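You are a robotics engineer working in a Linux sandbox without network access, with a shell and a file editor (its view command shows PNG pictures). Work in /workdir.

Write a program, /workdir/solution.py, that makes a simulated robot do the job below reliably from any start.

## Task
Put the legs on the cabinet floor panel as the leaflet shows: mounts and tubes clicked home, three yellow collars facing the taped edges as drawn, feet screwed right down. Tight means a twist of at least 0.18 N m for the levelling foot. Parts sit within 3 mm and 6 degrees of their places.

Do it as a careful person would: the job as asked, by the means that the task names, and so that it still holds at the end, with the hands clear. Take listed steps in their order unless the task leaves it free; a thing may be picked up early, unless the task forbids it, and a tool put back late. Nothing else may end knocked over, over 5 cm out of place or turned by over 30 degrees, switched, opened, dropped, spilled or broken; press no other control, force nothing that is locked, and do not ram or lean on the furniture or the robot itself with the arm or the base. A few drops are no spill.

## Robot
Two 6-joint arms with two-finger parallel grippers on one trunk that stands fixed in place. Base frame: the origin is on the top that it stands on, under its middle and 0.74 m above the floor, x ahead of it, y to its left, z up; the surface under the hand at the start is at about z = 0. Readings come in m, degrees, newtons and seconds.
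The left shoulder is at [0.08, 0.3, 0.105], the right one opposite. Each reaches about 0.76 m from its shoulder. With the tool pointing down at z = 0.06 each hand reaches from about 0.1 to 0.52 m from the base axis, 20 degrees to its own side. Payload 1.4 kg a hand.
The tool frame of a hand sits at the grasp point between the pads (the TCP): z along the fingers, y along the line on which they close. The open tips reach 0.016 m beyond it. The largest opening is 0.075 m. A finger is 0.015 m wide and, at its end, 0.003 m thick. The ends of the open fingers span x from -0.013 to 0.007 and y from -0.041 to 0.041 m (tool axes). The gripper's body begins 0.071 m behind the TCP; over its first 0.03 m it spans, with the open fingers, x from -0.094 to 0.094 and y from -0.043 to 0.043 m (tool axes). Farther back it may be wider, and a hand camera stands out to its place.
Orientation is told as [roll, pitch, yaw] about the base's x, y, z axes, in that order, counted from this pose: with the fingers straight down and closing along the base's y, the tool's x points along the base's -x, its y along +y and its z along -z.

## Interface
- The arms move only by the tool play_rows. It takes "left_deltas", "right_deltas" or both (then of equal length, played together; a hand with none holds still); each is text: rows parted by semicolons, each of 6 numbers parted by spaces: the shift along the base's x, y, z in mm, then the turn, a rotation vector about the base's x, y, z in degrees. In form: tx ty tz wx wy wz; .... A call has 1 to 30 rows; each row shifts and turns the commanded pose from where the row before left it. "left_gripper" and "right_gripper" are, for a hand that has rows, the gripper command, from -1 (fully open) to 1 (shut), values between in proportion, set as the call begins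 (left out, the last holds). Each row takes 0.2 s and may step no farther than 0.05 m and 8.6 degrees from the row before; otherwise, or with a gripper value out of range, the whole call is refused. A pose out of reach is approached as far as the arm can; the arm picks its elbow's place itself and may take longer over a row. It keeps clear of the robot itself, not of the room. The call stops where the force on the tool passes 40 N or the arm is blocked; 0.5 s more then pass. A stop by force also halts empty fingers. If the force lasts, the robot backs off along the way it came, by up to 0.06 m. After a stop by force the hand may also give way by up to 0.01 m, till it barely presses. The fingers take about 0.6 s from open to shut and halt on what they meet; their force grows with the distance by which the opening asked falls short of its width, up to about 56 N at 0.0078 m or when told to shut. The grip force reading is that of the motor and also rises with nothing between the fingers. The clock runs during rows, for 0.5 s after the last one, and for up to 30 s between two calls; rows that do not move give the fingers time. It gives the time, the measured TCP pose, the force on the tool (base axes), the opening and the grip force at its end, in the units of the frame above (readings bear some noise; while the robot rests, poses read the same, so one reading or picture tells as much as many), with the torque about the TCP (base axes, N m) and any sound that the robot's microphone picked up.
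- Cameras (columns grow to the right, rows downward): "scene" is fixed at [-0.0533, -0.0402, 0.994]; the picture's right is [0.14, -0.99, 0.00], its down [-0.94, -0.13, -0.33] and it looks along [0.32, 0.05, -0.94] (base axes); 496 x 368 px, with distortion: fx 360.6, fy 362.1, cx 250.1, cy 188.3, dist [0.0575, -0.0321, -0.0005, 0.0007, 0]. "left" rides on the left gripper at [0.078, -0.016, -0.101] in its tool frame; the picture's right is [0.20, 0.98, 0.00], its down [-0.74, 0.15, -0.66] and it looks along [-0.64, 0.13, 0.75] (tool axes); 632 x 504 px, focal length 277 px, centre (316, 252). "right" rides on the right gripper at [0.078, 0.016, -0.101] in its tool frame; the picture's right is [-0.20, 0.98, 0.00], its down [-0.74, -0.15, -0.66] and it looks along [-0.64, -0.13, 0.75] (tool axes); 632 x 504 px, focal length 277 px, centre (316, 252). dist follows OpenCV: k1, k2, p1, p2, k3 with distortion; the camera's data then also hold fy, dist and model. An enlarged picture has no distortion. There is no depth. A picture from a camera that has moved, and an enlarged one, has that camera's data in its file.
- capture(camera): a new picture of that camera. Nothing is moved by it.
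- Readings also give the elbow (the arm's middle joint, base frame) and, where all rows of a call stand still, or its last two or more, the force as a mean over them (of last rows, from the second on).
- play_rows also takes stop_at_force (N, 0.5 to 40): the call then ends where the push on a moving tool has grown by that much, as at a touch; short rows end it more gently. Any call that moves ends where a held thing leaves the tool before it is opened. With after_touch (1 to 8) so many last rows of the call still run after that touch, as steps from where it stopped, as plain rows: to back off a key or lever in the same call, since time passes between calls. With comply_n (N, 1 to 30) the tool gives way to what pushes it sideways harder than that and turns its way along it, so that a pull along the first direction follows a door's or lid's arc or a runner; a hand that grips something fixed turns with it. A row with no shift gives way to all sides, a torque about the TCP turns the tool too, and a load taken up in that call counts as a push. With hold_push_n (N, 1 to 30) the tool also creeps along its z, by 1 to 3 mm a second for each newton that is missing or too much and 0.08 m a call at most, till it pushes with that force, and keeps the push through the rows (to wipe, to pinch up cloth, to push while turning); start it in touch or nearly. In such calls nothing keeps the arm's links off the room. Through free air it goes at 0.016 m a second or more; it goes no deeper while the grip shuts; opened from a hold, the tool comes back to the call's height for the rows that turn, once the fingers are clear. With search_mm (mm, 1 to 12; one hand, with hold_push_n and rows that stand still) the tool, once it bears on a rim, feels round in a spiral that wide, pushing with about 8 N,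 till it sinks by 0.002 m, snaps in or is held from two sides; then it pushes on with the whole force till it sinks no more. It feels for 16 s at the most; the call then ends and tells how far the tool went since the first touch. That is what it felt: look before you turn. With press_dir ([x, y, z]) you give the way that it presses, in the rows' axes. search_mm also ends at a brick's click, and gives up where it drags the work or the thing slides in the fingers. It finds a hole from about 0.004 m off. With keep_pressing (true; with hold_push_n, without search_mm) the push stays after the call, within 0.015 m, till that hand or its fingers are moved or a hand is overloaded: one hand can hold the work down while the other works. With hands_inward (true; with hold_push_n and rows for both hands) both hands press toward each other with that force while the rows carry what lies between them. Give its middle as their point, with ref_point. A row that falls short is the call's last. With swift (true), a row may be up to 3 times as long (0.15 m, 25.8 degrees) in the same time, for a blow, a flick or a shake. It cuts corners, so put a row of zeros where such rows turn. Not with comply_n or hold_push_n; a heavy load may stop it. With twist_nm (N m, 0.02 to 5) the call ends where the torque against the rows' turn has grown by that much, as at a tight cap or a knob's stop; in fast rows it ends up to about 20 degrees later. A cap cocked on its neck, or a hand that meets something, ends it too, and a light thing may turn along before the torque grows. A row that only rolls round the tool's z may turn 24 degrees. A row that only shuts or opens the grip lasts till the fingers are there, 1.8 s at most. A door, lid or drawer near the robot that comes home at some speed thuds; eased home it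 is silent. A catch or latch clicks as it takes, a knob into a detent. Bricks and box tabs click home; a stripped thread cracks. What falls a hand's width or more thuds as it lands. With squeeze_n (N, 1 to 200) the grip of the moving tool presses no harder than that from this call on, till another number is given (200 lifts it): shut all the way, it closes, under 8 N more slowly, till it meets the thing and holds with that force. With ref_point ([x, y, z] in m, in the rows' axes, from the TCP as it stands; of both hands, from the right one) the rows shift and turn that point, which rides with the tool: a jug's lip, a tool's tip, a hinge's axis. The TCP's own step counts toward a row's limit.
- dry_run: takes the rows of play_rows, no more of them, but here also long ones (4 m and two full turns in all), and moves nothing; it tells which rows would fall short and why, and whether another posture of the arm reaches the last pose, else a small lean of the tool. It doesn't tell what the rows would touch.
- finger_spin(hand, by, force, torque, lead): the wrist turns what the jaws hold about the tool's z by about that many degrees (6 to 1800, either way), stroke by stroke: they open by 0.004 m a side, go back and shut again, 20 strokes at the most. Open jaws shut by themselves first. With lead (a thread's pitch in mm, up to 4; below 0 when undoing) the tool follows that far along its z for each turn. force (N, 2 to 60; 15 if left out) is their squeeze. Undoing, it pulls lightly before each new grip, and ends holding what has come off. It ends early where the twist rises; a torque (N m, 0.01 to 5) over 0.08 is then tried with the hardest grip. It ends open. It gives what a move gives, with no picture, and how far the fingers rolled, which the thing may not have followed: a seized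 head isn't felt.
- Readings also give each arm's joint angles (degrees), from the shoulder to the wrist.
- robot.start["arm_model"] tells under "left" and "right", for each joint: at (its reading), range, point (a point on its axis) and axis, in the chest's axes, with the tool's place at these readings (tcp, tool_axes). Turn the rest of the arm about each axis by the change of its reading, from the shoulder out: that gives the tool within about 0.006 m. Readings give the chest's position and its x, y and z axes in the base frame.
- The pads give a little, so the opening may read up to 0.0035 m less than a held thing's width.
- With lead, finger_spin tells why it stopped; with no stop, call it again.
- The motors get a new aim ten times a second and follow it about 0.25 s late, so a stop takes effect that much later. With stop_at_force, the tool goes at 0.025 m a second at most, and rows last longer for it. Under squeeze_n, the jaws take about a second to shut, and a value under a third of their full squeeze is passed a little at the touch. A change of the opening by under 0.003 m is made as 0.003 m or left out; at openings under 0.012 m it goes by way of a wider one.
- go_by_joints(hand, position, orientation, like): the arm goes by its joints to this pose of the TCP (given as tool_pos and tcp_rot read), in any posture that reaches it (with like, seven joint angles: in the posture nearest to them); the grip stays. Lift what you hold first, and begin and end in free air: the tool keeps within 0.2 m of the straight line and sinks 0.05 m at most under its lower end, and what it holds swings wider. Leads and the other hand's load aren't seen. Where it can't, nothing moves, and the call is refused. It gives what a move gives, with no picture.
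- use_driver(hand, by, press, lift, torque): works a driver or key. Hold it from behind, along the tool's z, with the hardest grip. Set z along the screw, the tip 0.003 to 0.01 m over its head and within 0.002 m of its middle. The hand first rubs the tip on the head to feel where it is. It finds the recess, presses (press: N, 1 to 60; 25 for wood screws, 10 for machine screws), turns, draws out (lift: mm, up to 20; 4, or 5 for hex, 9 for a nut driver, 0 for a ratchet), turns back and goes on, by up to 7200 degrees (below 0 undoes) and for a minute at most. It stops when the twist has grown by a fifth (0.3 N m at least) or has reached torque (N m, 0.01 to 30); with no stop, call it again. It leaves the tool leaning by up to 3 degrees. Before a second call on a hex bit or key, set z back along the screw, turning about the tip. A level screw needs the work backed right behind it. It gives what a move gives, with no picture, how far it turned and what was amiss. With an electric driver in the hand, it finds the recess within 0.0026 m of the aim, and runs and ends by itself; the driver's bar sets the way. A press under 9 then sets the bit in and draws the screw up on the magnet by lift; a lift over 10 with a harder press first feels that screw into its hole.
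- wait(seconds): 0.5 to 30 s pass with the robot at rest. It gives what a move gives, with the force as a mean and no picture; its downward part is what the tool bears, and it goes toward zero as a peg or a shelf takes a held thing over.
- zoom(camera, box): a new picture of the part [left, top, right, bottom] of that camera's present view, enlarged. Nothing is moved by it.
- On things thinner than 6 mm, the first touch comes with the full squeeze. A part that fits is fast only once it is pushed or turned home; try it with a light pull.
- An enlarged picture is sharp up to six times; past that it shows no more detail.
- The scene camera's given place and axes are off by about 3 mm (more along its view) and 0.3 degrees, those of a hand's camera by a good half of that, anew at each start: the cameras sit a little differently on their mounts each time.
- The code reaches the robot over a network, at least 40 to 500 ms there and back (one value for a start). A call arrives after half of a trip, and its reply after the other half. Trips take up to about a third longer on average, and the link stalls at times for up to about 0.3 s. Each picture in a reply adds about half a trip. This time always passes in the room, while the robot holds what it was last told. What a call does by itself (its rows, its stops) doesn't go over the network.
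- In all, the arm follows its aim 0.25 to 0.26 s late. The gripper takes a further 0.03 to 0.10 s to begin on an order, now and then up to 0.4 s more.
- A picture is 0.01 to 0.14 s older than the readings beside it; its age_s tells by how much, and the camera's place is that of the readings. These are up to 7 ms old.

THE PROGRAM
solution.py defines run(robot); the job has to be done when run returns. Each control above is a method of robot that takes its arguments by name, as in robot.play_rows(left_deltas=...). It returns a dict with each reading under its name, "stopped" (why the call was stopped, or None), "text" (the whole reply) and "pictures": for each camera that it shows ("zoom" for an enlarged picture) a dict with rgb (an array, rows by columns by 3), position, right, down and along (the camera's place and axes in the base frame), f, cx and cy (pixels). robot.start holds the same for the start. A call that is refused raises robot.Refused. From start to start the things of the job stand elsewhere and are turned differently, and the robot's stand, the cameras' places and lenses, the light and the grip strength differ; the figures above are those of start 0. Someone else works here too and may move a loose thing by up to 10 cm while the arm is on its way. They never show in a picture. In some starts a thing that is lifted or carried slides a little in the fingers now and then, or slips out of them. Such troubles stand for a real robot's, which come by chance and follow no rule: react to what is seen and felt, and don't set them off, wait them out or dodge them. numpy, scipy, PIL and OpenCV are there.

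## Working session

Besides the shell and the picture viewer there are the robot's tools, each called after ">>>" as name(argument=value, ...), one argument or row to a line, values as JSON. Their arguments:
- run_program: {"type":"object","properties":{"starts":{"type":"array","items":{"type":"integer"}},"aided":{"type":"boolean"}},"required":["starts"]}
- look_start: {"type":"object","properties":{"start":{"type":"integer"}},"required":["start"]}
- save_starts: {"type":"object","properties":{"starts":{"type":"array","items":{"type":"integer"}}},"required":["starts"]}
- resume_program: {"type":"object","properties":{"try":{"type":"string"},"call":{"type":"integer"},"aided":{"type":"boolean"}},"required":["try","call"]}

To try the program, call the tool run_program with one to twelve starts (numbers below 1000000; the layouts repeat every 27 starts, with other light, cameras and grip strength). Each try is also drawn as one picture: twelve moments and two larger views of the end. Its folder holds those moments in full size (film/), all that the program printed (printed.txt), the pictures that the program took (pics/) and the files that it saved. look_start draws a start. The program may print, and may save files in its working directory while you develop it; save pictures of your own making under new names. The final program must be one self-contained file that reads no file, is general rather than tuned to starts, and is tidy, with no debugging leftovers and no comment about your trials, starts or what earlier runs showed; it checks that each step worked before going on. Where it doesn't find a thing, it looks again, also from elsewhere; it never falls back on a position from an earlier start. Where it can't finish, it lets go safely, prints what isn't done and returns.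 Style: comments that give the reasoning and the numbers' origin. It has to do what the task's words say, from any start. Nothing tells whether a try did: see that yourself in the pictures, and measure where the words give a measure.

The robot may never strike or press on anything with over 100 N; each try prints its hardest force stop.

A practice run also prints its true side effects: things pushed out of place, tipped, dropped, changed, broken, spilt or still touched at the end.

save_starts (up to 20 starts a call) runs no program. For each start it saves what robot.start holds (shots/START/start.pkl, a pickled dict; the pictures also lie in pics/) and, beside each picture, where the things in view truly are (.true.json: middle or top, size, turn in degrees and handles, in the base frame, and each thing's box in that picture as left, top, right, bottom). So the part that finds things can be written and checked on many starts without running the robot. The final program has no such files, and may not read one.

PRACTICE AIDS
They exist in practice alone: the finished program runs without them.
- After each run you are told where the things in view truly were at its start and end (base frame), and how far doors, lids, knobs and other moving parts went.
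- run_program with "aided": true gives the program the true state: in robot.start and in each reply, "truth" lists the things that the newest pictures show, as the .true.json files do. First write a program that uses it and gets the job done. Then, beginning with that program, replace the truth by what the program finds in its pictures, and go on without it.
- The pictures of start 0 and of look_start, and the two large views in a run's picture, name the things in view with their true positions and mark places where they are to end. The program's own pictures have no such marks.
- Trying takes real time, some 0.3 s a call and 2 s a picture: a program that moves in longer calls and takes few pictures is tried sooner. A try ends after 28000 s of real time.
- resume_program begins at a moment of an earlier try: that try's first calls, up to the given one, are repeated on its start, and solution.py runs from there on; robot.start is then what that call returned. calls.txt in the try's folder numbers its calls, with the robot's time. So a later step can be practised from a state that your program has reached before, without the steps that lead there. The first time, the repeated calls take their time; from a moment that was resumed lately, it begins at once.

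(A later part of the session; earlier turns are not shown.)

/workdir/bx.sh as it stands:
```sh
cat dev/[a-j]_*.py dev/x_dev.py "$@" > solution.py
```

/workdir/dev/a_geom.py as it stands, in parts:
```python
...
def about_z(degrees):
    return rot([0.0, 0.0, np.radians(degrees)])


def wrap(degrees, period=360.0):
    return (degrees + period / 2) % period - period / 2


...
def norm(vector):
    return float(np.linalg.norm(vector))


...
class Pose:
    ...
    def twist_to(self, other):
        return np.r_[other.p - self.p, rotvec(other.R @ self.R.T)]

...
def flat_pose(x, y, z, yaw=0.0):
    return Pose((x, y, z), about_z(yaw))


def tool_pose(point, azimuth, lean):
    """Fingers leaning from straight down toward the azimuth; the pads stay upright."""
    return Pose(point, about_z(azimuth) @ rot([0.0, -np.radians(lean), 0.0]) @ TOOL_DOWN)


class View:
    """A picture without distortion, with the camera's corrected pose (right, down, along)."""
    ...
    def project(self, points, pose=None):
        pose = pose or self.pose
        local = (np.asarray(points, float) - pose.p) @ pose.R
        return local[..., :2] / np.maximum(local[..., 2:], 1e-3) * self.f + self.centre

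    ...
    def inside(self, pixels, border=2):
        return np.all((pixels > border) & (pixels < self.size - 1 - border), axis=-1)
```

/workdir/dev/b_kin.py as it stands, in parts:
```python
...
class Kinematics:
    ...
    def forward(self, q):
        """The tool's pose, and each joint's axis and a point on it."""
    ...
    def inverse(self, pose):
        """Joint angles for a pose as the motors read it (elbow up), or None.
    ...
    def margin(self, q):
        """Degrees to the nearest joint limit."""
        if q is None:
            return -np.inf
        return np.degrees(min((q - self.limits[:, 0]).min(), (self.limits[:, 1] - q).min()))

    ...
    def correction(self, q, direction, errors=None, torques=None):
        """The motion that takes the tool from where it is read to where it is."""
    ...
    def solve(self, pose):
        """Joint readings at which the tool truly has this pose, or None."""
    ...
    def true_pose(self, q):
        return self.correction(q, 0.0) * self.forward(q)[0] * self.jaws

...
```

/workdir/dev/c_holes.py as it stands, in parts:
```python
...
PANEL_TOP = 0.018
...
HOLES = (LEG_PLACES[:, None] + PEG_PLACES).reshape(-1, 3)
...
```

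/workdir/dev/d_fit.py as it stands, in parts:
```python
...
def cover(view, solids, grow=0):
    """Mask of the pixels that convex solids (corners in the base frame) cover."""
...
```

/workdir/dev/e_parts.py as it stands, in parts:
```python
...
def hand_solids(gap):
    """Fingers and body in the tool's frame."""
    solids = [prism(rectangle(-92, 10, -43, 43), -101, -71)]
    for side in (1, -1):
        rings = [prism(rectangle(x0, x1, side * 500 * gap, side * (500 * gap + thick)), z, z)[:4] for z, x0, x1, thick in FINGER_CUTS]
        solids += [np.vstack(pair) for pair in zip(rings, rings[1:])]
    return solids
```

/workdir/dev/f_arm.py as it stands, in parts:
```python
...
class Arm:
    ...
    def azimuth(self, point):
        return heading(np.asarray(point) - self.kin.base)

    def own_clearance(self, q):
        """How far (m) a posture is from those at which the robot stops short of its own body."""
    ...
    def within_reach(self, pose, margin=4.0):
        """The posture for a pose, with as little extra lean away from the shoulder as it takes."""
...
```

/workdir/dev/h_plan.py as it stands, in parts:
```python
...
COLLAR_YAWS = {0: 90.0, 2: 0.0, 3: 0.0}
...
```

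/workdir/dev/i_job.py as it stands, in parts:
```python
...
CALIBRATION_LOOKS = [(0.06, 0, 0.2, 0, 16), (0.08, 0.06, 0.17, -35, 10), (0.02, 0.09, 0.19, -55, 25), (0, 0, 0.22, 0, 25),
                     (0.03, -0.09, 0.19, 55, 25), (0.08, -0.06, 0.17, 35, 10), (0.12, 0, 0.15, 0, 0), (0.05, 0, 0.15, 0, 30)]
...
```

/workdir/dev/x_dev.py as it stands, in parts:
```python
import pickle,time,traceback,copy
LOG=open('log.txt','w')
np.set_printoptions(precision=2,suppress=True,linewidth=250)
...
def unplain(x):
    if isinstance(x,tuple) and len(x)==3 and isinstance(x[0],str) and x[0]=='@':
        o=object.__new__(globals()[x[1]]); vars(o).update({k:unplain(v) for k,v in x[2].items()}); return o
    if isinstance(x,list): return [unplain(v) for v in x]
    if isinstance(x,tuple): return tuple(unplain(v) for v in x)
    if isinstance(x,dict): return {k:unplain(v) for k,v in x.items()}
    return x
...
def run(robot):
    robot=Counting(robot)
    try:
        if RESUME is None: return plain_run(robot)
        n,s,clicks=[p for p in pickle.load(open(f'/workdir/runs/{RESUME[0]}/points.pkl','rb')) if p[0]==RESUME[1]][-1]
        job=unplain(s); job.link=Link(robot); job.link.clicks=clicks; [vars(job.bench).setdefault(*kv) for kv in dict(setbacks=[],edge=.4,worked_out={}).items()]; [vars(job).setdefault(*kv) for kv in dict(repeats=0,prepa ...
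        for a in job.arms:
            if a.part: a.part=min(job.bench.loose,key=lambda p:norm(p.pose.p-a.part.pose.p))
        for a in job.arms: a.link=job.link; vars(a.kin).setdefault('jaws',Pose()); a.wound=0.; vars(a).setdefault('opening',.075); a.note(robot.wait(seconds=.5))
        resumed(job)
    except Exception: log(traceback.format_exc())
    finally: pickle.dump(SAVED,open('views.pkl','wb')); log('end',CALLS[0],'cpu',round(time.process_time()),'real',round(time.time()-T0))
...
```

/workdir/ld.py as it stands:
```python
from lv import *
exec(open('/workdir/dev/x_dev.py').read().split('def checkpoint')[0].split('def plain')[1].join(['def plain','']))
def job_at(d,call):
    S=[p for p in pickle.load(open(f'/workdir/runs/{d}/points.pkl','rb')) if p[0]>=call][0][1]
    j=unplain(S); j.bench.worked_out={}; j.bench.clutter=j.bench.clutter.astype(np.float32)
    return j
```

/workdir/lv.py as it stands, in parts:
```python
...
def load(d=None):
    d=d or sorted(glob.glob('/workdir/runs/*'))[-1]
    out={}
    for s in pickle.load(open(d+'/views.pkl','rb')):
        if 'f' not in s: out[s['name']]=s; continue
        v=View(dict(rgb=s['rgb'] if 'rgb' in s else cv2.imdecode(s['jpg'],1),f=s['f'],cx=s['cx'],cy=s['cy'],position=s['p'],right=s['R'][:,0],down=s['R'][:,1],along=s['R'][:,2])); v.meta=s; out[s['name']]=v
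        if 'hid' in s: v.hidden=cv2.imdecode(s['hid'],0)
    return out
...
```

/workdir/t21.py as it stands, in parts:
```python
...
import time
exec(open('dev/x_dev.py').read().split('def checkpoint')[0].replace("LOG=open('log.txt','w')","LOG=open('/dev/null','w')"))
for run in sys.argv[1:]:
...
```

```bash
cd /workdir && sed -n 331,670p dev/i_job.py
```

```text
                              + 150 / max(swing, 10) for swing in swings])
            if np.isinf(costs.min()):
                break
            s, a, b, k = np.unravel_index(costs.argmin(), costs.shape)
            log('   stance', self.arms[a].side, LEANS[b], 10 * k, swings[s], round(costs.min(), 1))
            if all(self.gets_to(self.arms[a], pose * grasp_on(kind, 10 * k + turn, LEANS[b]), 0.01) for turn in {-swings[s], swings[s]}):
                return self.arms[a], grasp_on(kind, 10 * k, LEANS[b]), swings[s]
        raise Trouble(f"a {kind} is out of reach")

    def sight_fitted(self, arm, kind, leg):
        """Measure a fitted part's height. Returns the motion that takes things from their places on the bench
        to where this hand sees them, how much of the part's outline agreed, and its turn from its seat."""
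        bench = self.bench
        panel, view = self.sight_panel(arm, leg)
        seen = panel * bench.panel.inv()
        part = Part(kind, seen * bench.pose_of(kind, leg))
        others = solids_of(Part(name, seen * bench.pose_of(name, other)) for other, parts in enumerate(bench.fitted) for name in parts
                           if name == "foot" != kind or (COLOURS[name] == COLOURS[kind] and (name, other) != (kind, leg)))
        if kind == "collar":
            others.append((seen * bench.pose_of("tube", leg))(TUBE_NECK))
        starts = [part.pose * flat_pose(0, 0, 0, turn) for turn in range(0, 360, 36 if kind == "collar" else 360)]
        freedom = freedom_about(part.pose, part.pose, (0.5, 0.5, 3), (0.6, 0.6, 7))
        pose, share, length = best_of((fit_outline([view], part.pieces(), start, freedom, others, (2, 5), 0.0002)
                                       for start in starts), 0.75)
        offset = (seen * bench.seat(kind, leg)).inv() * pose
        log('   fitted', kind, leg, round(share, 2), round(length, 2), 1000 * offset.p, round(offset.yaw, 1))
        save('fitted', view, fits=[(SHAPES[kind], pose)])
        if share > 0.55:
            bench.fitted[leg][kind] = Pose(max(offset.p[2], 0) * UP, bench.fitted[leg][kind].R)
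        return seen, share, offset.yaw

    def reach_round(self, kind, leg, swings=(0,)):
        """Bring open fingers down round a fitted part; returns the arm, the grasp and the swing."""
        arm, grasp, swing = self.stance_at(kind, leg, swings)
        if kind == "tube":    # above a collar
            grasp = grasp.raised(0.01)
        self.last_leg, self.stance = leg, (arm.side, self.bench.pose_of(kind, leg) * grasp)
        self.aligned.discard(leg)
        self.travel(arm, (self.bench.pose_of(kind, leg) * grasp).raised(0.028), HANDLING[kind].opening)
        seen, share, _ = self.sight_fitted(arm, kind, leg)
        if share < 0.2:
            raise Trouble(f"a fitted {kind} isn't in its place")
        target = seen * self.bench.pose_of(kind, leg) * grasp
        arm.settle(target.raised(0.024), 0.0015)
        arm.line(target, 0.008)
        return arm, grasp, swing

    def take_hold(self, arm, kind, leg, grasp, squeeze=200):
        """Shut the fingers on a fitted part without pushing it sideways; returns a point on its axis.

        The picture is taken in the very posture of the grip, where the arm's errors cancel best."""
        pose = self.sight_fitted(arm, kind, leg)[0] * self.bench.pose_of(kind, leg) * grasp
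        arm.settle(pose, 0.0025, 6, off_centre=0.0005)
        log('   aimed', 1000 * (arm.pose.p - pose.p) @ pose.R, np.degrees(pose.twist_to(arm.pose)[3:]))
        arm.grip(0, squeeze)
        log('   hold', 1000 * (arm.pose.p - pose.p) @ pose.R, arm.gap, arm.force)
        if abs(arm.gap - HANDLING[kind].width) > 0.004:
            raise Trouble(f"the fingers missed a fitted {kind}")
        return pose.p

    def grip_foot(self, arm, leg, grasp, turn):
        """Turn the open fingers round a foot by some degrees from a grasp, grip it there and steady the leg."""
        grasp = flat_pose(0, 0, 0, turn) * grasp
        start = self.bench.pose_of("foot", leg) * grasp
        arm.orbit(arm.pose.p, wrap(start.yaw - arm.pose.yaw), arm.pose.p[2] - start.p[2])
        axis = self.take_hold(arm, "foot", leg, grasp, LIGHT if self.turned[leg] < FREE_TURN else FIRM)
        arm.bear(axis, STEADYING)
        return axis

    def turn_foot(self, arm, leg, axis, degrees, **options):
        """Screw a gripped foot in (or out, below 0); False if twist_nm ended it."""
        bench, yaw = self.bench, arm.pose.yaw
        free = arm.orbit(axis, -degrees, PITCH * degrees / 360, **options)
        turned = wrap(yaw - arm.pose.yaw - degrees) + degrees
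        self.turned[leg] = max(self.turned[leg] + turned, 0.0)
        bench.fitted[leg]["foot"] = Pose().raised(np.clip(bench.height("foot", leg) - PITCH * turned / 360, 0, THREAD))
        log('      turn', round(turned, 1), round(self.turned[leg]), free, arm.force, arm.torque, 1000 * (arm.pose.p - axis), self.link.clicks)
        return free

    def release_foot(self, arm):
        """Open as the push is taken off: sooner the hand would drop, later the leg would stand unsteadied."""
        arm.bear(arm.pose.p, 0.0, HANDLING["foot"].opening)

    def stroke(self, arm, leg, axis, room):
        """Turn a gripped foot by up to room degrees; True once it is tight.

        A stop by twist takes the steadying push off with a jerk, so the turns are counted and the
        last of them made in small steps. The stop only guards against a wrong count."""
        start, left = self.turned[leg], FREE_TURN - self.turned[leg]
        if not -55 < left <= 0 and not self.turn_foot(arm, leg, axis, min(left + 5, room) if left > 0 else room, twist_nm=0.24):
            room, start, self.turned[leg] = room - (self.turned[leg] - start), FREE_TURN + 5, FREE_TURN + 5
            arm.bear(axis, STEADYING)
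        # The wrist adds 0.17 N m for each degree that the foot doesn't follow. Binding takes 0.3 N m.
        for _ in range(50):
            if not -55 < FREE_TURN - self.turned[leg] <= 0 or self.turned[leg] - start > room + 3:
                break
            self.turn_foot(arm, leg, axis, 1.3, squeeze_n=FIRM)
            if arm.torque[2] > 0.42:
                return True
        return False

    def screw(self, leg):
        """Screw a foot down by strokes round its axis, and tighten it."""
        arm, grasp, swing = self.reach_round("foot", leg, SWINGS)
        for _ in range(900 // swing):    # five turns
            tight = self.stroke(arm, leg, self.grip_foot(arm, leg, grasp, swing), 2 * swing)
            self.release_foot(arm)
            if self.link.clicks < self.clicks_due():
                self.bench.setbacks.append((*self.stance, 5.0))
                return
            if tight:
                self.sight_fitted(arm, "foot", leg)
                if self.bench.height("foot", leg) < 0.0025:
                    self.tight.add(leg)
                    if len(self.tight) == 4:    # work on one leg may have nudged another's collar
                        self.aligned.clear()
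                    return
                break
        self.unscrew(leg)
        raise Trouble("a foot didn't go right down")

    def unscrew(self, leg):
        """Screw a foot out and stand it on the table."""
        bench = self.bench
        arm, grasp, swing = self.reach_round("foot", leg, SWINGS)
        self.tight.discard(leg)
        if self.turned[leg] < 30:    # it won't turn back from the very start of its thread
            self.turn_foot(arm, leg, self.grip_foot(arm, leg, grasp, swing), 2 * swing, twist_nm=0.24)
            self.release_foot(arm)
        # Half a turn more than it went in makes sure that the thread is free.
        for _ in range(int((self.turned[leg] + 180) / (2 * swing)) + 1):
            self.turn_foot(arm, leg, self.grip_foot(arm, leg, grasp, -swing), -2 * swing, twist_nm=0.9)
            self.release_foot(arm)
        # Drawn out while it turns, it doesn't drag the leg along.
        axis = self.grip_foot(arm, leg, grasp, -swing)
        foot = Part("foot", arm.pose * (flat_pose(0, 0, 0, -swing) * grasp).inv())
        arm.bear(axis, 0.0)
        arm.hold = arm.pose.inv() * foot.pose
        arm.orbit(axis, 2 * swing, -0.024)
        arm.part, foot.pose = foot, arm.pose * arm.hold
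        del bench.fitted[leg]["foot"]
        bench.loose.append(foot)
        self.put_back(arm)

    def press_leg(self, leg):
        """Press a leg home again. Through a foot the catch doesn't take, so that comes off first."""
        fitted = self.bench.fitted[leg]
        if "foot" in fitted:
            self.unscrew(leg)
        kind = "tube" if "tube" in fitted else "mount"
        arm, grasp, _ = self.reach_round(kind, leg)
        arm.press(self.take_hold(arm, kind, leg, grasp), lambda: self.link.clicks >= self.clicks_due())
        arm.grip(HANDLING[kind].opening)
        for name in fitted:
            fitted[name] = Pose(R=fitted[name].R)

    def secure(self):
        """Press legs until as many catches have been heard to take as there are."""
        for leg in sorted(range(4), key=lambda leg: (leg != self.last_leg, "foot" in self.bench.fitted[leg])):
            if self.link.clicks < self.clicks_due() and self.bench.fitted[leg]:
                self.press_leg(leg)
        if self.link.clicks < self.clicks_due():
            self.doubts.add("a mount or tube wasn't heard to click home")
        self.link.clicks = self.clicks_due()

    def collar_error(self, leg):
        """Look at a collar from up to three sides; the degrees by which it is turned from its place.

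        Its plate shows that best, to about a degree, when it is seen 40 degrees aslant."""
        bench, errors = self.bench, []
        seat = bench.seat("collar", leg)

        def effort(arm, side):
            return norm(seat.p - arm.kin.base) + abs(wrap(arm.azimuth(seat.p) - seat.yaw - 40 * side)) / 200

        arm, side = min(itertools.product(self.arms, (1, -1)), key=lambda pair: effort(*pair))
        self.take_turn(arm)
        for azimuth in seat.yaw + side * np.array([40, 25, 55]):
            self.travel(arm, tool_pose(seat.p * [1, 1, 0] + about_z(azimuth) @ [-0.03, 0, 0.18], azimuth, 20), FULL_GAP)
            _, share, error = self.sight_fitted(arm, "collar", leg)
            if share > 0.55:
                errors.append(error)
                if abs(errors[0]) < 2:
                    break
        if not errors:
            raise Trouble("a fitted collar can't be made out")
        return sorted(errors, key=abs)[(len(errors) - 1) // 2]

    def align(self, leg):
        """See that a collar is down and faces its edge, and set it right if it doesn't.

        Of the 6 degrees allowed, 2 go to the measurement; less still before the foot is in the way."""
        bench, error = self.bench, self.collar_error(leg)
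        bench.fitted[leg]["collar"] = flat_pose(0, 0, bench.height("collar", leg), error)
        log('   collar', leg, round(error, 1), round(1000 * bench.height("collar", leg), 1))
        if abs(error) < (4 if "foot" in bench.fitted[leg] else 3) and bench.height("collar", leg) < 0.002:
            self.aligned.add(leg)
            return
        if "foot" in bench.fitted[leg]:
            self.unscrew(leg)
        arm, grasp, _ = self.reach_round("collar", leg)
        axis, turn = self.take_hold(arm, "collar", leg, grasp, 20), -np.clip(error, -30, 30)
        arm.press(axis, lambda: arm.force[2] > 5)
        arm.orbit(axis, turn)
        arm.grip(HANDLING["collar"].opening)
        bench.fitted[leg]["collar"] = flat_pose(0, 0, 0, error + turn)

    # The job

    def carry(self, kind):
        """Fit a part of a kind, or else bring one to where it can be fitted from."""
        for _ in range(MOST_PLANS):
            move = self.bench.next_move(self.arms, kind)
            if move is None or (self.gets_to(move.arm, move.part.pose * move.grasp, HOVER)
                                and self.gets_to(move.arm, move.goal * move.grasp, HANDLING[kind].entry + 0.012)):
                break
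            move = None
        if move is None:
            raise Trouble(f"there is no {kind} within reach")
        log('MOVE', kind, move.leg, move.arm.side, round(move.cost, 1), 1000 * move.part.pose.p, 'lean', round(np.degrees(np.arccos(-move.grasp.R[2, 2]))), 't', move.arm.reply['time'], 'plans', _, move.part.lie, 'goal', 1000 * move.goal.p, round(move.goal.tilt))
        self.pick(move.arm, move.part, move.grasp)
        if move.leg is None:
            self.set_down(move.arm, move.goal)
        else:
            self.fit(move.arm, move.leg, move.goal)
        if move.part.fallen:
            self.survey()

    def wanting(self):
        """What is still to be done, in the leaflet's order: (what is wrong, the remedy, its arguments)."""
        bench = self.bench
        jobs = [("a catch is open", self.secure, ())] if self.link.clicks < self.clicks_due() else []
        for kind in HANDLING:
            if kind == "foot":
                jobs += [("a foot isn't tight", self.screw, (leg,)) for leg in range(4)
                         if "foot" in bench.fitted[leg] and leg not in self.tight]
                jobs += [("a collar isn't checked", self.align, (leg,)) for leg in COLLAR_YAWS
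                         if "collar" in bench.fitted[leg] and leg not in self.aligned]
            jobs += [(f"a {kind} isn't fitted", self.carry, (kind,)) for _ in bench.open_legs(kind)]
        return jobs

    def put_back(self, arm):
        """Set the held part down as it lay before, wherever that is easiest."""
        part, bench = arm.part, self.bench
        points, posts = hand_points(arm, opening_for(part)), bench.posts(part)
        poses = bench.resting_poses(part, part.lie)
        if not poses:
            raise Trouble(f"there is no room for a {part.kind}")
        costs = [bench.stance_cost(arm, pose * arm.hold.inv(), 0.025, points, posts) + bench.regret(arm, pose * arm.hold.inv())
                 for pose in poses]
        self.set_down(arm, poses[int(np.argmin(costs))])

    def free_hands(self):
        for arm in self.arms:
            arm.bear(arm.pose.p, 0.0)
            if arm.part and arm.gap < HANDLING[arm.part.kind].width - 0.012:
                self.bench.loose.remove(arm.part)
                arm.part = None
            if not arm.part:
                arm.grip(arm.opening)
            self.park(arm)

    def recover(self):
        """Free the hands and look the table over again."""
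        self.free_hands()
        self.find_panel_again()
        for arm in self.arms:
            if arm.part:
                self.put_back(arm)
        self.survey()

    def prepare(self):
        """Find the panel, learn the arms' errors from it, and find the parts."""
        for arm in self.arms:
            if arm.pose.p[2] < 0.15:    # the hands start low among the parts
                arm.line(tool_pose(arm.pose.p + [-0.03, 0, 0.06], 0, 15))
            arm.kin.errors = arm.kin.ERROR_MEAN.copy()
            arm.note(arm.reply)
            self.park(arm)
        self.find_panel()
        views, panel = [], self.bench.panel
        for arm in self.arms:
            views += self.calibrate(arm)
            self.park(arm)
        self.find_panel_again()
        if norm(self.bench.panel.p - panel.p) > 0.004:
            raise Trouble("the panel was moved")
        self.bench.panel = panel
        self.survey(views)
        self.prepared = True

    def work(self):
        """Take the next wanting step until none is left; after a trouble, look again first."""
        shaken, troubles = False, []
        for _ in range(MOST_STEPS):
            checkpoint(self)
            self.stance = None
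            try:
                if not self.prepared:
                    self.prepare()
                elif shaken:
                    self.recover()
                shaken = False
                if not self.wanting():
                    return
                _, remedy, arguments = self.wanting()[0]
                self.bench.worked_out.clear()
                remedy(*arguments)
                self.repeats = 0
            except Trouble as trouble:
                print(f"Looking again: {trouble}.")
                log('TROUBLE', trouble)
                if self.stance and not isinstance(trouble, Moved):
                    self.bench.setbacks.append((*self.stance, 15.0))
                shaken = True
                troubles.append((str(trouble), len(self.wanting())))
                self.repeats = troubles.count(troubles[-1])
                if len(troubles) > MOST_TROUBLES or self.repeats > MOST_REPEATS:
                    return

    def finish(self):
        """Put down what is held, take the hands clear and tell how the job stands."""
        for arm in self.arms:
            steps = [lambda: arm.part and self.put_back(arm)] * 2 + [lambda: arm.part and arm.sink(0.25)]
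            for step in steps + [lambda: self.let_go(arm) if arm.part else arm.grip(arm.opening), lambda: self.park(arm)]:
                with contextlib.suppress(Trouble):
                    step()
        faults = sorted(self.doubts | {fault for fault, _, _ in self.wanting()})
        print(f"Not done: {'; '.join(faults)}." if faults else "Done: four legs are clicked home, with their collars and tight feet.")


def run(robot):
    job = Job(robot)
    job.work()
    job.finish()
```

```bash
cd /workdir && cat ld.py && cat > t45.py <<'E'
import glob,pickle,sys
exec(''.join(open(f).read() for f in sorted(glob.glob('dev/[a-j]_*.py')))+open('dev/x_dev.py').read().replace("open('log.txt','w')","open('/dev/null','w')"))
for r in sorted(glob.glob('runs/05[0-3]_*')):
    try: P=pickle.load(open(r+'/points.pkl','rb'))
    except Exception as e: continue
    if len(P)<3: continue
    job=unplain(P[1][1])
    if not job.prepared: continue
    out=[]
    for a in job.arms:
        k=a.kin; e=k.errors
        q=k.q0; d=k.correction(q,0.)*k.forward(q)[0]; tw=k.forward(q)[0].twist_to(d)
        ds=[]
        for pt in ([.32,.09,.06],[.25,0.05,.2]):
            q=k.inverse(tool_pose(pt,a.azimuth(pt),15)); d=k.correction(q,0.)*k.forward(q)[0]; ds.append(1000*k.forward(q)[0].twist_to(d)[:3])
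        out.append(f"{np.round(1000*e[16:19]).astype(int)} {np.degrees(e[21]):.1f} j1 {np.degrees(e[0]):.1f} home {np.round(1000*tw[:3]).astype(int)} {np.round(np.degrees(tw[3:])).astype(int)} p {np.round(ds[0]).astype(int)} {np.round(ds[1]).astype(int)}")
    print(r[5:],' | '.join(out))
E
python3 t45.py
```

```text
from lv import *
exec(open('/workdir/dev/x_dev.py').read().split('def checkpoint')[0].split('def plain')[1].join(['def plain','']))
def job_at(d,call):
    S=[p for p in pickle.load(open(f'/workdir/runs/{d}/points.pkl','rb')) if p[0]>=call][0][1]
    j=unplain(S); j.bench.worked_out={}; j.bench.clutter=j.bench.clutter.astype(np.float32)
    return j
050_start3 [-12  -1   1] 0.2 j1 -0.4 home [-1 -2  0] [-1 -3  0] p [-4 -9  2] [ -7 -13   0] | [ 5 -3 -4] -0.1 j1 -0.2 home [ 0 -1  0] [ 1  1 -1] p [ 0 -7 -4] [-1 -7 -4]
051_start3 [-13  -1  -1] 0.1 j1 -0.4 home [ 0 -2  0] [-1 -3  0] p [-3 -9  1] [ -7 -13   0] | [ 4 -4 -4] -0.1 j1 -0.3 home [-1 -2 -1] [ 1  1 -1] p [ 1 -8 -5] [-1 -7 -4]
052_start5 [14  1 -2] 0.2 j1 -0.6 home [ 0 -2  1] [-2  3  3] p [ 0  8 -5] [ 1  7 -7] | [-8 -6 -2] 0.1 j1 0.2 home [ 4  0 -1] [ 1 -3 -1] p [-6  8  0] [-8  9  0]
053_start27 [ 7  3 -3] -0.0 j1 0.1 home [4 1 1] [1 0 3] p [ 4  3 -2] [ 2  2 -3] | [-1  0 -2] -0.2 j1 -0.6 home [ 3  1 -1] [ 2 -1  0] p [ 1  3 -4] [-1  5 -4]
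053_start28 [17  1 -5] 0.1 j1 -0.3 home [ 2  6 -1] [1 3 0] p [ 8 15 -6] [11 15 -7] | [16 -3 -1] 0.1 j1 0.3 home [6 4 1] [ 1  2 -3] p [ 3 -8 -8] [ 2 -5 -8]
053_start29 [11 -2 -2] -0.0 j1 0.1 home [ 8 -2  0] [ 0  0 -2] p [ 9  0 -2] [ 8 -1 -4] | [26  0 -5] 0.2 j1 0.5 home [ 8 -4  1] [-2  4  5] p [ 18 -18 -13] [ 19 -15 -12]
053_start30 [-9 -1  0] 0.1 j1 -0.3 home [ 2 -3  0] [-1 -3  0] p [-1 -9  2] [ -5 -13   0] | [ 8 -3 -5] -0.1 j1 -0.2 home [ 2 -1 -1] [ 1  1 -1] p [ 3 -7 -5] [ 2 -7 -5]
053_start34 [ 0  7 -2] 0.0 j1 -0.0 home [-1  5  0] [1 0 4] p [-2  7 -1] [-4  7 -2] | [17 -2 -4] 0.0 j1 0.1 home [-1  5  2] [ 0  4 -5] p [  1 -14 -11] [  1 -11 -10]
053_start35 [13  2 -3] -0.0 j1 0.0 home [ 3 -2  1] [-1  2  1] p [ 3  6 -3] [ 3  8 -3] | [25 -5 -4] -0.0 j1 -0.0 home [ 2 -4 -1] [ 0  5 -2] p [ 11 -25 -10] [ 12 -23  -9]
053_start36 [ 3  3 -2] 0.1 j1 -0.1 home [-3  3  0] [-1  1 -3] p [-2  7 -3] [-2  6 -4] | [-14   4  -2] -0.1 j1 -0.3 home [-5  4 -2] [ 1 -3 -1] p [-8 11 -2] [-11  13  -2]
053_start39 [ 2  4 -2] 0.2 j1 -0.5 home [-3  4  1] [-1  1  0] p [-2  7 -2] [-3  6 -3] | [ 1  2 -3] 0.1 j1 0.3 home [1 6 0] [ 0 -1  0] p [-3  5 -3] [-4  5 -3]
053_start40 [19 -8 -4] -0.0 j1 0.0 home [-3 -4  1] [ 2  5 -1] p [ 4 10 -6] [ 8 11 -7] | [ 3 -8 -2] 0.0 j1 0.1 home [-1 -5  0] [ 0  1 -1] p [-1 -9 -4] [-2 -9 -3]
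053_start46 [11  1 -3] 0.1 j1 -0.3 home [-1  1  1] [-1  3 -1] p [ 1  9 -4] [ 2  9 -5] | [19  1 -4] 0.2 j1 0.6 home [-3 -1  0] [-3  5  2] p [  6 -18 -13] [  8 -15 -12]
```

```bash
cd /workdir && cat start0/pics/000_left.json; ls runs/053_start32 runs/053_start28/pics | head -60; cat lv.py; cat t42.py | head -30; cat mont.py
```

```text
{"position": [0.3211, 0.2794, 0.2143], "right": [-0.2021, 0.9794, -0.0044], "down": [0.7508, 0.1578, 0.6414], "along": [0.6288, 0.1264, -0.7672], "f": 277.0, "cx": 316.0, "cy": 252.0, "age_s": 0.103}runs/053_start28/pics:
000_left.json
000_left.png
000_right.json
000_right.png
000_scene.json
000_scene.png
006_zoom.json
006_zoom.png
007_zoom.json
007_zoom.png
009_left.json
009_left.png
012_left.json
012_left.png
014_left.json
014_left.png
017_left.json
017_left.png
019_left.json
019_left.png
022_left.json
022_left.png
024_left.json
024_left.png
027_left.json
027_left.png
032_right.json
032_right.png
034_right.json
034_right.png
037_right.json
037_right.png
039_right.json
039_right.png
042_right.json
042_right.png
044_right.json
044_right.png
047_right.json
047_right.png
049_right.json
049_right.png
053_zoom.json
053_zoom.png
054_zoom.json
054_zoom.png
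056_left.json
056_left.png
057_zoom.json
057_zoom.png
060_left.json
060_left.png
062_left.json
062_left.png
065_left.json
065_left.png
068_left.json
068_left.png
070_zoom.json
import pickle,glob,sys,os
for f in sorted(glob.glob(os.environ.get('DEV','/workdir/dev')+'/[a-j]_*.py')): exec(open(f).read())
from mont import mont
np.set_printoptions(precision=2,suppress=True,linewidth=170)
def load(d=None):
    d=d or sorted(glob.glob('/workdir/runs/*'))[-1]
    out={}
    for s in pickle.load(open(d+'/views.pkl','rb')):
        if 'f' not in s: out[s['name']]=s; continue
        v=View(dict(rgb=s['rgb'] if 'rgb' in s else cv2.imdecode(s['jpg'],1),f=s['f'],cx=s['cx'],cy=s['cy'],position=s['p'],right=s['R'][:,0],down=s['R'][:,1],along=s['R'][:,2])); v.meta=s; out[s['name']]=v
        if 'hid' in s: v.hidden=cv2.imdecode(s['hid'],0)
    return out
def bgr(v,gamma=0.55,flip=False,name=True):
    im=(255*(v.rgb[:,:,::-1]/255.)**gamma).astype(np.uint8).copy()
    for solids,p,R in v.meta.get('fits',()):
        P=Pose(p,R)
        for u in v.project(P(outline(v,solids,P)[0])): cv2.circle(im,(int(u[0]*8),int(u[1]*8)),5,(0,0,255) if v.hidden[int(u[1]),int(u[0])]==0 else (255,120,0),-1,cv2.LINE_AA,3)
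    if flip: im=im[::-1,::-1].copy()
    if name: cv2.putText(im,v.meta['name'],(5,22),0,.7,(0,0,255),2)
    return im
KINDS={'leg mount':'mount','leg tube':'tube','plinth collar':'collar','levelling foot':'foot'}
def truth_parts(truth,panel=None):
    T=[t for t in truth if 'panel' in t['name']][0]; tp=flat_pose(*T['centre'][:2],.018,T['yaw']+90)
    M=panel*tp.inv() if panel is not None else Pose(); out=[]
    for t in truth:
        if t['name'] in KINDS:
            k=KINDS[t['name']]; P=flat_pose(*t['centre'][:2],t['foot_top_z'][0],t['yaw']+90)
            if k=='collar': P=P.shifted(P.R[:,0]*.0067)
            out.append((k,M*P))
    return M*tp,out
def survey_data(d):
    V=load(d); S=pickle.load(open(d+'/state.pkl','rb')); panel=Pose(*S['panel'])
    c=V['scene_close']; fix=match_holes(c,panel,.02)[0]*c.pose.inv()
    for n,v in V.items():
        if n.startswith('scene'): v.pose=fix*v.pose
        v.hidden=cover(v,v.meta['block'],3)
    return V,S,panel
def log(*a): pass
def save(*a,**k): pass
if __name__=="__main__":
    V=load(sorted(glob.glob('/workdir/runs/'+sys.argv[1]+'*'))[-1]); pat=sys.argv[4] if len(sys.argv)>4 else ''
    mont([bgr(v,flip=v.rgb.shape[0]>400) for n,v in V.items() if isinstance(v,View) and re.search(pat,n)],'v/a.png',int(sys.argv[2]),float(sys.argv[3]))
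from lv import *
import json
def pic(f):
    j=json.load(open(f[:-4]+'.json')); j['rgb']=cv2.imread(f)[:,:,::-1]; return j
if __name__=='__main__':
    ims=[]
    for n in ('006','007','008','009','021','022','023'):
        j=pic(f'runs/053_start32/pics/{n}_zoom.png')
        if n=='006': print({k:v for k,v in j.items() if k!='rgb'})
        v=View(j); s=dark_spots(v); im=v.rgb[:,:,::-1].copy()
        true=flat_pose(.328,.134,.018,3)
        for u in s: cv2.circle(im,(int(u[0]),int(u[1])),5,(0,0,255),1)
        p=panel_in(v,flat_pose(.32,.09,.018))
        if p is not None:
            for u in v.project(p(HOLES)): cv2.circle(im,(int(u[0]),int(u[1])),2,(255,128,0),-1)
        print(n,len(s),v.f,p and (p.p,p.yaw)); ims.append(im)
    mont(ims,'v/a.png',3,1.2)
import sys,numpy as np,cv2
def mont(files,out,cols=2,scale=1.0,gamma=1.0):
    ims=[cv2.imread(f) if isinstance(f,str) else f for f in files]
    ims=[cv2.resize(i,None,fx=scale,fy=scale,interpolation=cv2.INTER_CUBIC if scale>1 else cv2.INTER_AREA) for i in ims]
    if gamma!=1: ims=[(255*(i/255.)**gamma).astype(np.uint8) for i in ims]
    h=max(i.shape[0] for i in ims);w=max(i.shape[1] for i in ims)
    rows=(len(ims)+cols-1)//cols
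    M=np.zeros((rows*h,cols*w,3),np.uint8)
    for k,i in enumerate(ims):
        M[k//cols*h:k//cols*h+i.shape[0],k%cols*w:k%cols*w+i.shape[1]]=i
    cv2.imwrite(out,M)
if __name__=="__main__":
    mont(sys.argv[5:],sys.argv[1],int(sys.argv[2]),float(sys.argv[3]),float(sys.argv[4]))
```

```bash
cd /workdir && F=""; for r in runs/053_start2[789] runs/053_start3[02456] runs/053_start40 runs/053_start46 runs/052_start5 runs/053_start39; do f=$(ls $r/pics/*_left.png | sed -n 2p); F="$F $f"; done; python3 mont.py v/a.png 4 0.7 0.6 $F; echo $F
```

```text
runs/053_start27/pics/010_left.png runs/053_start28/pics/009_left.png runs/053_start29/pics/009_left.png runs/053_start30/pics/010_left.png runs/053_start32/pics/026_left.png runs/053_start34/pics/009_left.png runs/053_start35/pics/010_left.png runs/053_start36/pics/010_left.png runs/053_start40/pics/010_left.png runs/053_start46/pics/010_left.png runs/052_start5/pics/263_left.png runs/053_start39/pics/010_left.png
```

View /workdir/v/a.png

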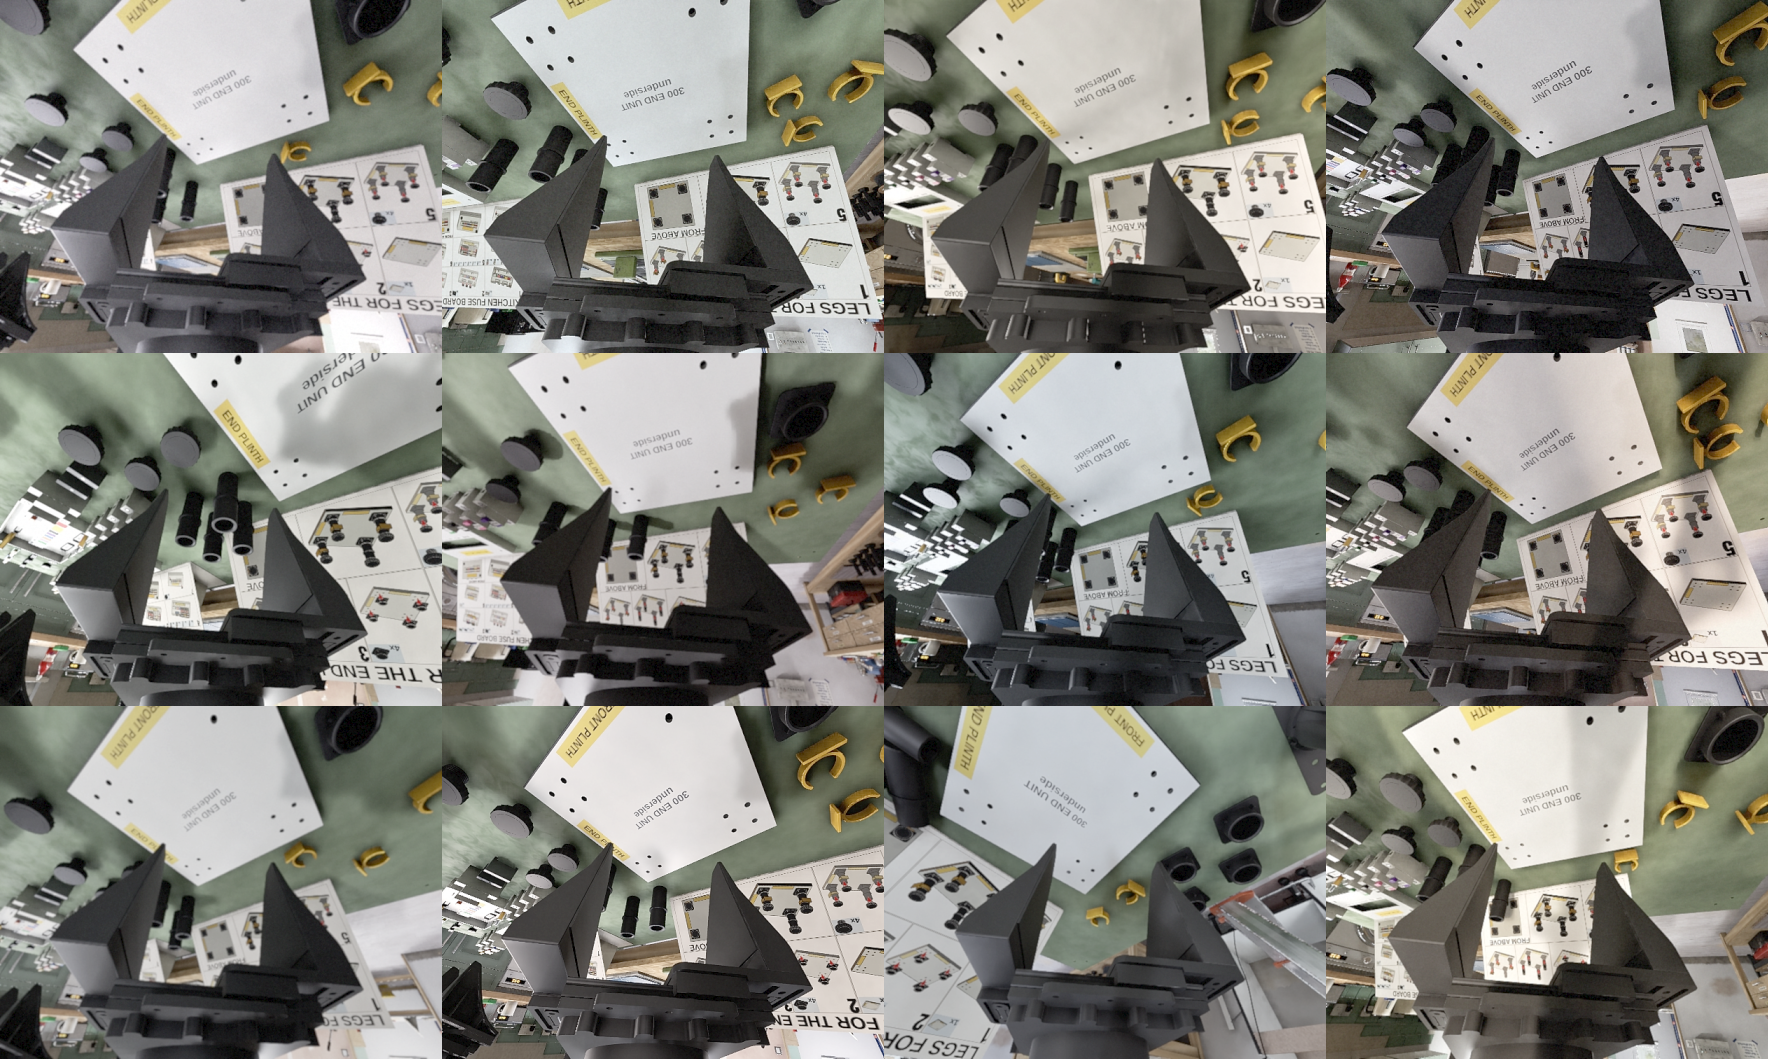

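```bash
cd /workdir && for s in 30 46 36; do echo "=== $s"; grep -n -B14 -A3 "TROUBLE" runs/053_start$s/log.txt | cut -c1-260 | head -90; done
```

```text
=== 30
116-   aim (0, 0) [ 0.23 -0.16 11.96]
117-   sunk 19 [-0.63  0.02  1.14] [ 1.8 -3.4  4.8]
118-      press 8 [-1.7  0.3  8.5] 43.4 1
119-      press 16 [-0.3 -0.9 16.8] 42.2 1
120-      press 23 [-0.8 -0.2 22.5] 41.6 1
121-   ! 160 heard : snap
122-      press 28 [-1.8  0.1 26.8] 38.2 2
123-   home -2.1 [-1.5  0.6  5.6] 2
124-@ 162 cpu 49 real 640
125-MOVE mount 3 left 0.9 [125.24 194.07  -1.09] lean 14 t 311.0 plans 0 (0, 0) goal [263.96 122.86   9.  ] 0
126-   loose 0.98 0.23 [-0.91 -0.05  1.86] -0.2
127-   grip 0.0437 [0.1 0.1 1.3] [0.47 0.39 0.38]
128-   held 0.97 0.15 [-6.38 -0.74 -2.95] [ -0.24 -14.39   4.08] y 0.03
129-   panel 0.94 0.66 [-1.45  0.57  1.12] -0.04
130:TROUBLE a pose is out of reach
131-@ 178 cpu 53 real 718
132-   panel again [354.24  34.96  18.  ] 2.0 1.0
133-   held 0.97 0.15 [ 0.04  0.02 -0.05] [ 0.19 -0.04  0.24] y 0.21
=== 46
127-   aim (0, 0) [-0.49  0.02 23.89]
128-   sunk 29 [ 0.32 -0.07  0.87] [1.5 1.2 2.7]
129-      press 8 [-2.3 -2.5  6.8] 114.4 5
130-      press 16 [-2.  -0.2 14.1] 112.4 5
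131-   ! 269 heard : snap
132-      press 24 [-0.5  1.  21.7] 108.5 6
133-   home -2.1 [-1.2  2.   7.7] 6
134-@ 271 cpu 54 real 925
135-MOVE tube 3 right 0.7 [493.79 -85.48  -0.04] lean 20 t 410.8 plans 0 (0, 0) goal [207.78 137.31  22.  ] 0
136-   loose 0.95 0.25 [ 1.69  0.05 -0.57] -2.0
137-   held up 3 [-1.63 -0.64 -6.4  -0.28  0.89  0.18] [-2.4 -0.9 -1.8] [26.  37.4 52.1 64.3 87.4  2. ] t_elbow: [0.2219, -0.2211, 0.3149]
138-right joints allow a turn about the tool's z of: [120.0, -120.0]
139-chest position: [-0.0, -0.0, 0.1053]
140-chest axes: [[1.0, 0.0, 0.0], [0.0, 1.0, 0.0], [0.0, 0.0, 1.0]]
141:TROUBLE the right hand is held up 7 mm short
142-@ 282 cpu 57 real 959
143-   panel again [299.2   50.06  18.  ] 2.5 1.0
144-      rival collar (0, 0) [398.48 330.66  -0.8 ] -16 0.96 0.96 1.06
=== 36
157-   grip 0.0427 [1.1 0.2 1.9] [-0.89  0.53  0.18]
158-   held 0.97 0.22 [ 0.98  0.03 -0.52] [0.26 0.19 0.68] y 0.05
159-   panel 0.89 1.87 [ 1.16  0.25 -0.09] -0.12
160-   aim (0, 0) [-0.37 -0.39 45.33]
161-   sunk 49 [-0.08  1.39  0.04] [ 0.2 -0.6  4.3]
162-   home -0.0 [ 0.2 -0.6  4.3] 8
163-@ 405 cpu 66 real 1764
164-MOVE collar None left 8.1 [487.1  262.95  -0.09] lean 7 t 817.9 plans 0 (0, 0) goal [337.41 232.08   0.  ] 0
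165-   loose 0.91 0.34 [ 0.4  -0.83  0.73] -0.0
166-   grip 0.0415 [ 0.1 -0.4  0.4] [0.41 0.5  1.65]
167-   held 0.97 0.24 [-0.24 -0.05  1.37] [-0.12 -0.79 -0.3 ] y -0.1
168-@ 430 cpu 81 real 1877
169-MOVE collar 0 left 3.4 [339.09 232.26   0.  ] lean 35 t 878.4 plans 0 (0, 0) goal [456.98 -41.47  84.  ] 0
170-   loose 0.14 0.27 [ 1.38 -6.84  2.92] 18.9
171:TROUBLE a collar isn't where it was
172-@ 437 cpu 83 real 1905
173-   panel again [361.48  43.93  18.  ] 4.4 0.89
174-      rival collar (0, 0) [403.57 262.6   -0.2 ] 80 0.97 0.88 1.07
--
189-MOVE collar None left 6.2 [403.75 262.5   -0.66] lean 8 t 941.1 plans 0 (0, 0) goal [336.98 232.61   0.  ] 0
190-   loose 0.94 0.31 [-0.61  0.49  0.24] 0.3
191-   grip 0.0415 [ 0.6 -0.1  0. ] [-0.79  0.57 -0.22]
192-   held 0.99 0.2 [ 0.01 -0.11 -0.5 ] [-0.09 -0.05  0.02] y -0.14
193-@ 491 cpu 111 real 2158
194-MOVE collar 0 left 2.2 [337.22 232.97   0.  ] lean 35 t 1039.4 plans 0 (0, 0) goal [456.26 -41.07  84.  ] 0
195-   loose 0.96 0.29 [-0.26 -1.21 -0.22] -0.5
196-   grip 0.0422 [ 0.5 -0.4  0.5] [1.4  0.31 0.3 ]
197-   held 0.97 0.15 [-1.19 -0.02  0.34] [-1.29 -0.15 -1.15] y -0.16
198-   panel 1.0 0.55 [-0.54 -1.52 -0.73] -0.06
199-   held up 4 [ 0.2   0.29  5.07 -0.26 -0.41  0.16] [ 1.1 -1.6  0.2] [ 36.5  44.9  39.9  66.8  68.  -31.6] ight_elbow: [0.018, -0.2941, 0.3621]
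200-left joints allow a turn about the tool's z of: [80.0, -150.0]
201-chest position: [0.0001, 0.0, 0.105]
202-chest axes: [[1.0, 0.0, 0.0], [0.0, 1.0, 0.0], [0.0, 0.0, 1.0]]
203:TROUBLE the left hand is held up 5 mm short
204-@ 516 cpu 113 real 2245
205-   panel again [361.46  43.93  18.  ] 4.4 0.9
206-   held 0.94 0.15 [-0.07  0.03  0.08] [-0.26  0.32 -0.11] y -0.1
```

```bash
cd /workdir && cp -r dev old/dev_2030 && cat > t46.py <<'E'
from ld import *
job=job_at('053_start28',10)
panels=[flat_pose(x,y,.018,w) for x in (.27,.32,.38) for y in (.02,.09,.16) for w in (-7,7)]
def lookpose(arm,panel,back,aside,height,turn,lean):
    az=arm.azimuth(panel.p); farther=0.6*max(norm((panel.p-arm.kin.base)[:2])-.42,0)
    return tool_pose(panel.p+about_z(az)@[-back-farther,aside,height-PANEL_TOP],az+turn,lean)
def view_at(arm,q):
    tool=arm.kin.true_pose(q); cam=tool*arm.lens_place
    v=View(dict(rgb=np.zeros((504,632,3),np.uint8),f=277,cx=316,cy=252,position=cam.p,right=cam.R[:,0],down=cam.R[:,1],along=cam.R[:,2]))
    v.hidden=cover(v,[tool(s) for s in hand_solids(.076)],3); return v
def shown(v,pts):
    u=v.project(pts); ok=v.inside(u,6); c,r=np.clip(u,0,[631,503]).astype(int).T; return ok&(v.hidden[r,c]==0)
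arm=job.arms[0]; nom=flat_pose(.32,.09,.018)
res=[]
for back in (.04,.06,.08,.1,.12,.14):
  for aside in (-.03,0,.03):
    for h in (.18,.2,.22,.24):
      for turn in (-20,0,20,40):
        for lean in (0,8,16):
            q=arm.within_reach(lookpose(arm,nom,back,aside,h,turn,lean))
            if q is None or arm.own_clearance(q)<.01: continue
            v=view_at(arm,q); n=[shown(v,p(HOLES)).sum() for p in panels]
            res.append((np.mean(n),min(n),back,aside,h,turn,lean,round(180-arm.kin.true_pose(q).tilt)))
for r in sorted(res,key=lambda r:-r[0]-r[1])[:14]: print(r)
print('calibration looks')
for arm in job.arms:
    for L in CALIBRATION_LOOKS:
        out=[]
        for p in panels[::2]:
            q=arm.within_reach(lookpose(arm,p,*L))
            out.append('None' if q is None else f'{shown(view_at(arm,q),p(HOLES)).sum()}/{1000*arm.own_clearance(q):.0f}')
        print(arm.side,L,out)
print('collar looks')
for p in panels[::2]:
    job.bench.panel=p; row=[]
    for leg in COLLAR_YAWS:
        seat=job.bench.seat('collar',leg)
        effort=lambda arm,side: norm(seat.p - arm.kin.base) + abs(wrap(arm.azimuth(seat.p) - seat.yaw - 40 * side)) / 200
        s=''
        for arm,side in sorted(itertools.product(job.arms,(1,-1)),key=lambda a:effort(*a)):
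            s+=' '+arm.side[0]
            for az in seat.yaw+side*np.array([40,25,55]):
                pose=tool_pose(seat.p*[1,1,0]+about_z(az)@[-.03,0,.18],az,20); q=arm.within_reach(pose,1.0)
                s+='-' if q is None else 'o' if arm.own_clearance(q)<0 else '+' if arm.kin.margin(arm.kin.solve(pose))>2 else 'l'
        row.append(s)
    print(p.p[:2],*row,sep=' | ')
E
python3 t46.py
```

```text
(np.float64(14.444444444444445), np.int64(13), 0.14, -0.03, 0.22, 20, 0, 18)
(np.float64(14.944444444444445), np.int64(12), 0.14, -0.03, 0.24, 0, 0, 21)
(np.float64(14.833333333333334), np.int64(12), 0.14, -0.03, 0.22, 0, 0, 18)
(np.float64(14.833333333333334), np.int64(12), 0.14, -0.03, 0.22, 0, 16, 19)
(np.float64(14.833333333333334), np.int64(12), 0.14, -0.03, 0.24, 20, 0, 24)
(np.float64(14.722222222222221), np.int64(12), 0.14, 0, 0.22, -20, 8, 17)
(np.float64(14.61111111111111), np.int64(12), 0.14, -0.03, 0.2, 0, 16, 16)
(np.float64(14.61111111111111), np.int64(12), 0.14, -0.03, 0.24, 20, 8, 22)
(np.float64(14.555555555555555), np.int64(12), 0.12, -0.03, 0.22, 0, 0, 15)
(np.float64(14.555555555555555), np.int64(12), 0.12, -0.03, 0.22, 0, 16, 16)
(np.float64(14.555555555555555), np.int64(12), 0.14, -0.03, 0.22, -20, 16, 16)
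(np.float64(14.555555555555555), np.int64(12), 0.14, 0, 0.22, 0, 8, 17)
(np.float64(14.555555555555555), np.int64(12), 0.14, 0, 0.22, 0, 16, 19)
(np.float64(14.555555555555555), np.int64(12), 0.14, 0.03, 0.22, -20, 16, 19)
calibration looks
left (0.06, 0, 0.2, 0, 16) ['12/61', '12/55', '13/47', '12/61', '13/59', '14/53', '13/53', '13/61', '12/60']
left (0.08, 0.06, 0.17, -35, 10) ['13/91', '14/86', '16/84', '14/91', '15/90', '16/87', '14/87', '16/92', '16/92']
left (0.02, 0.09, 0.19, -55, 25) ['12/156', '11/151', '12/129', '11/148', '12/158', '12/149', '11/142', '12/158', '12/158']
left (0, 0, 0.22, 0, 25) ['7/72', '8/69', '8/61', '8/67', '8/72', '8/68', '8/49', '8/68', '8/72']
left (0.03, -0.09, 0.19, 55, 25) ['13/179', '13/154', '13/130', '13/186', '13/171', '13/151', '13/180', '13/186', '13/176']
left (0.08, -0.06, 0.17, 35, 10) ['12/139', '12/125', '13/94', '13/136', '12/138', '14/121', '12/127', '13/135', '14/136']
left (0.12, 0, 0.15, 0, 0) ['10/50', '11/41', '13/32', '11/53', '12/47', '13/39', '12/52', '13/52', '13/48']
left (0.05, 0, 0.15, 0, 30) ['12/74', '12/49', '10/32', '12/87', '11/65', '10/47', '12/102', '10/85', '10/70']
right (0.06, 0, 0.2, 0, 16) ['12/57', '13/46', '14/29', '12/53', '13/41', '15/41', '13/46', '15/32', '16/31']
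right (0.08, 0.06, 0.17, -35, 10) ['14/127', '14/115', '14/114', '14/122', '14/111', '15/109', '12/115', '14/116', '14/101']
right (0.02, 0.09, 0.19, -55, 25) ['14/183', '14/173', '16/169', '14/186', '14/165', '16/160', '14/174', '14/173', '16/144']
right (0, 0, 0.22, 0, 25) ['8/64', '9/35', '10/31', '8/51', '11/25', '12/18', '11/36', '12/2', '12/35']
right (0.03, -0.09, 0.19, 55, 25) ['12/165', '13/146', '14/143', '12/156', '14/155', '15/136', '13/145', '15/146', '16/122']
right (0.08, -0.06, 0.17, 35, 10) ['13/96', '13/88', '14/76', '13/93', '13/84', '14/84', '14/88', '15/78', '14/76']
right (0.12, 0, 0.15, 0, 0) ['10/50', '10/46', '9/47', '11/49', '8/44', '8/44', '9/46', '9/48', '9/39']
right (0.05, 0, 0.15, 0, 30) ['12/85', '12/103', '13/109', '12/96', '12/105', '15/111', '12/103', '13/108', '15/112']
collar looks
[0.27 0.02] |  r+++ rl+l ll-l l--- |  r+++ l+++ r-l- lll- |  l+++ r+l+ lll- r-l-
[0.27 0.09] |  r+++ rl+l llll l--- |  l+++ r+++ lll- r-l- |  l+++ llll rlll r-l-
[0.27 0.16] |  r+++ lll+ rlll l--- |  l+++ r+++ lll- r-l- |  ll+l lll- rlll r-l-
[0.32 0.02] |  r+++ rlll llll l--- |  r+++ l+++ rll- lll- |  l+++ r+l+ ll+l r-l-
[0.32 0.09] |  r+++ rlll llll l--- |  l+++ r+++ lll- rll- |  l+++ l++l rlll r-l-
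[0.32 0.16] |  r+++ llll rlll l--- |  l+++ r+++ ll+l r-l- |  l+++ l++l rlll r-l-
[0.38 0.02] |  r+++ rll- llll l--- |  r+++ l+++ rlll llll |  l+++ rll+ l++l rll-
[0.38 0.09] |  r+++ llll rlll l--- |  l+++ r+++ llll rll- |  l+++ l+++ rlll rll-
[0.38 0.16] |  rlll llll rlll l--- |  l+++ r+++ ll+l rll- |  l+++ l+++ rlll r-l-
```

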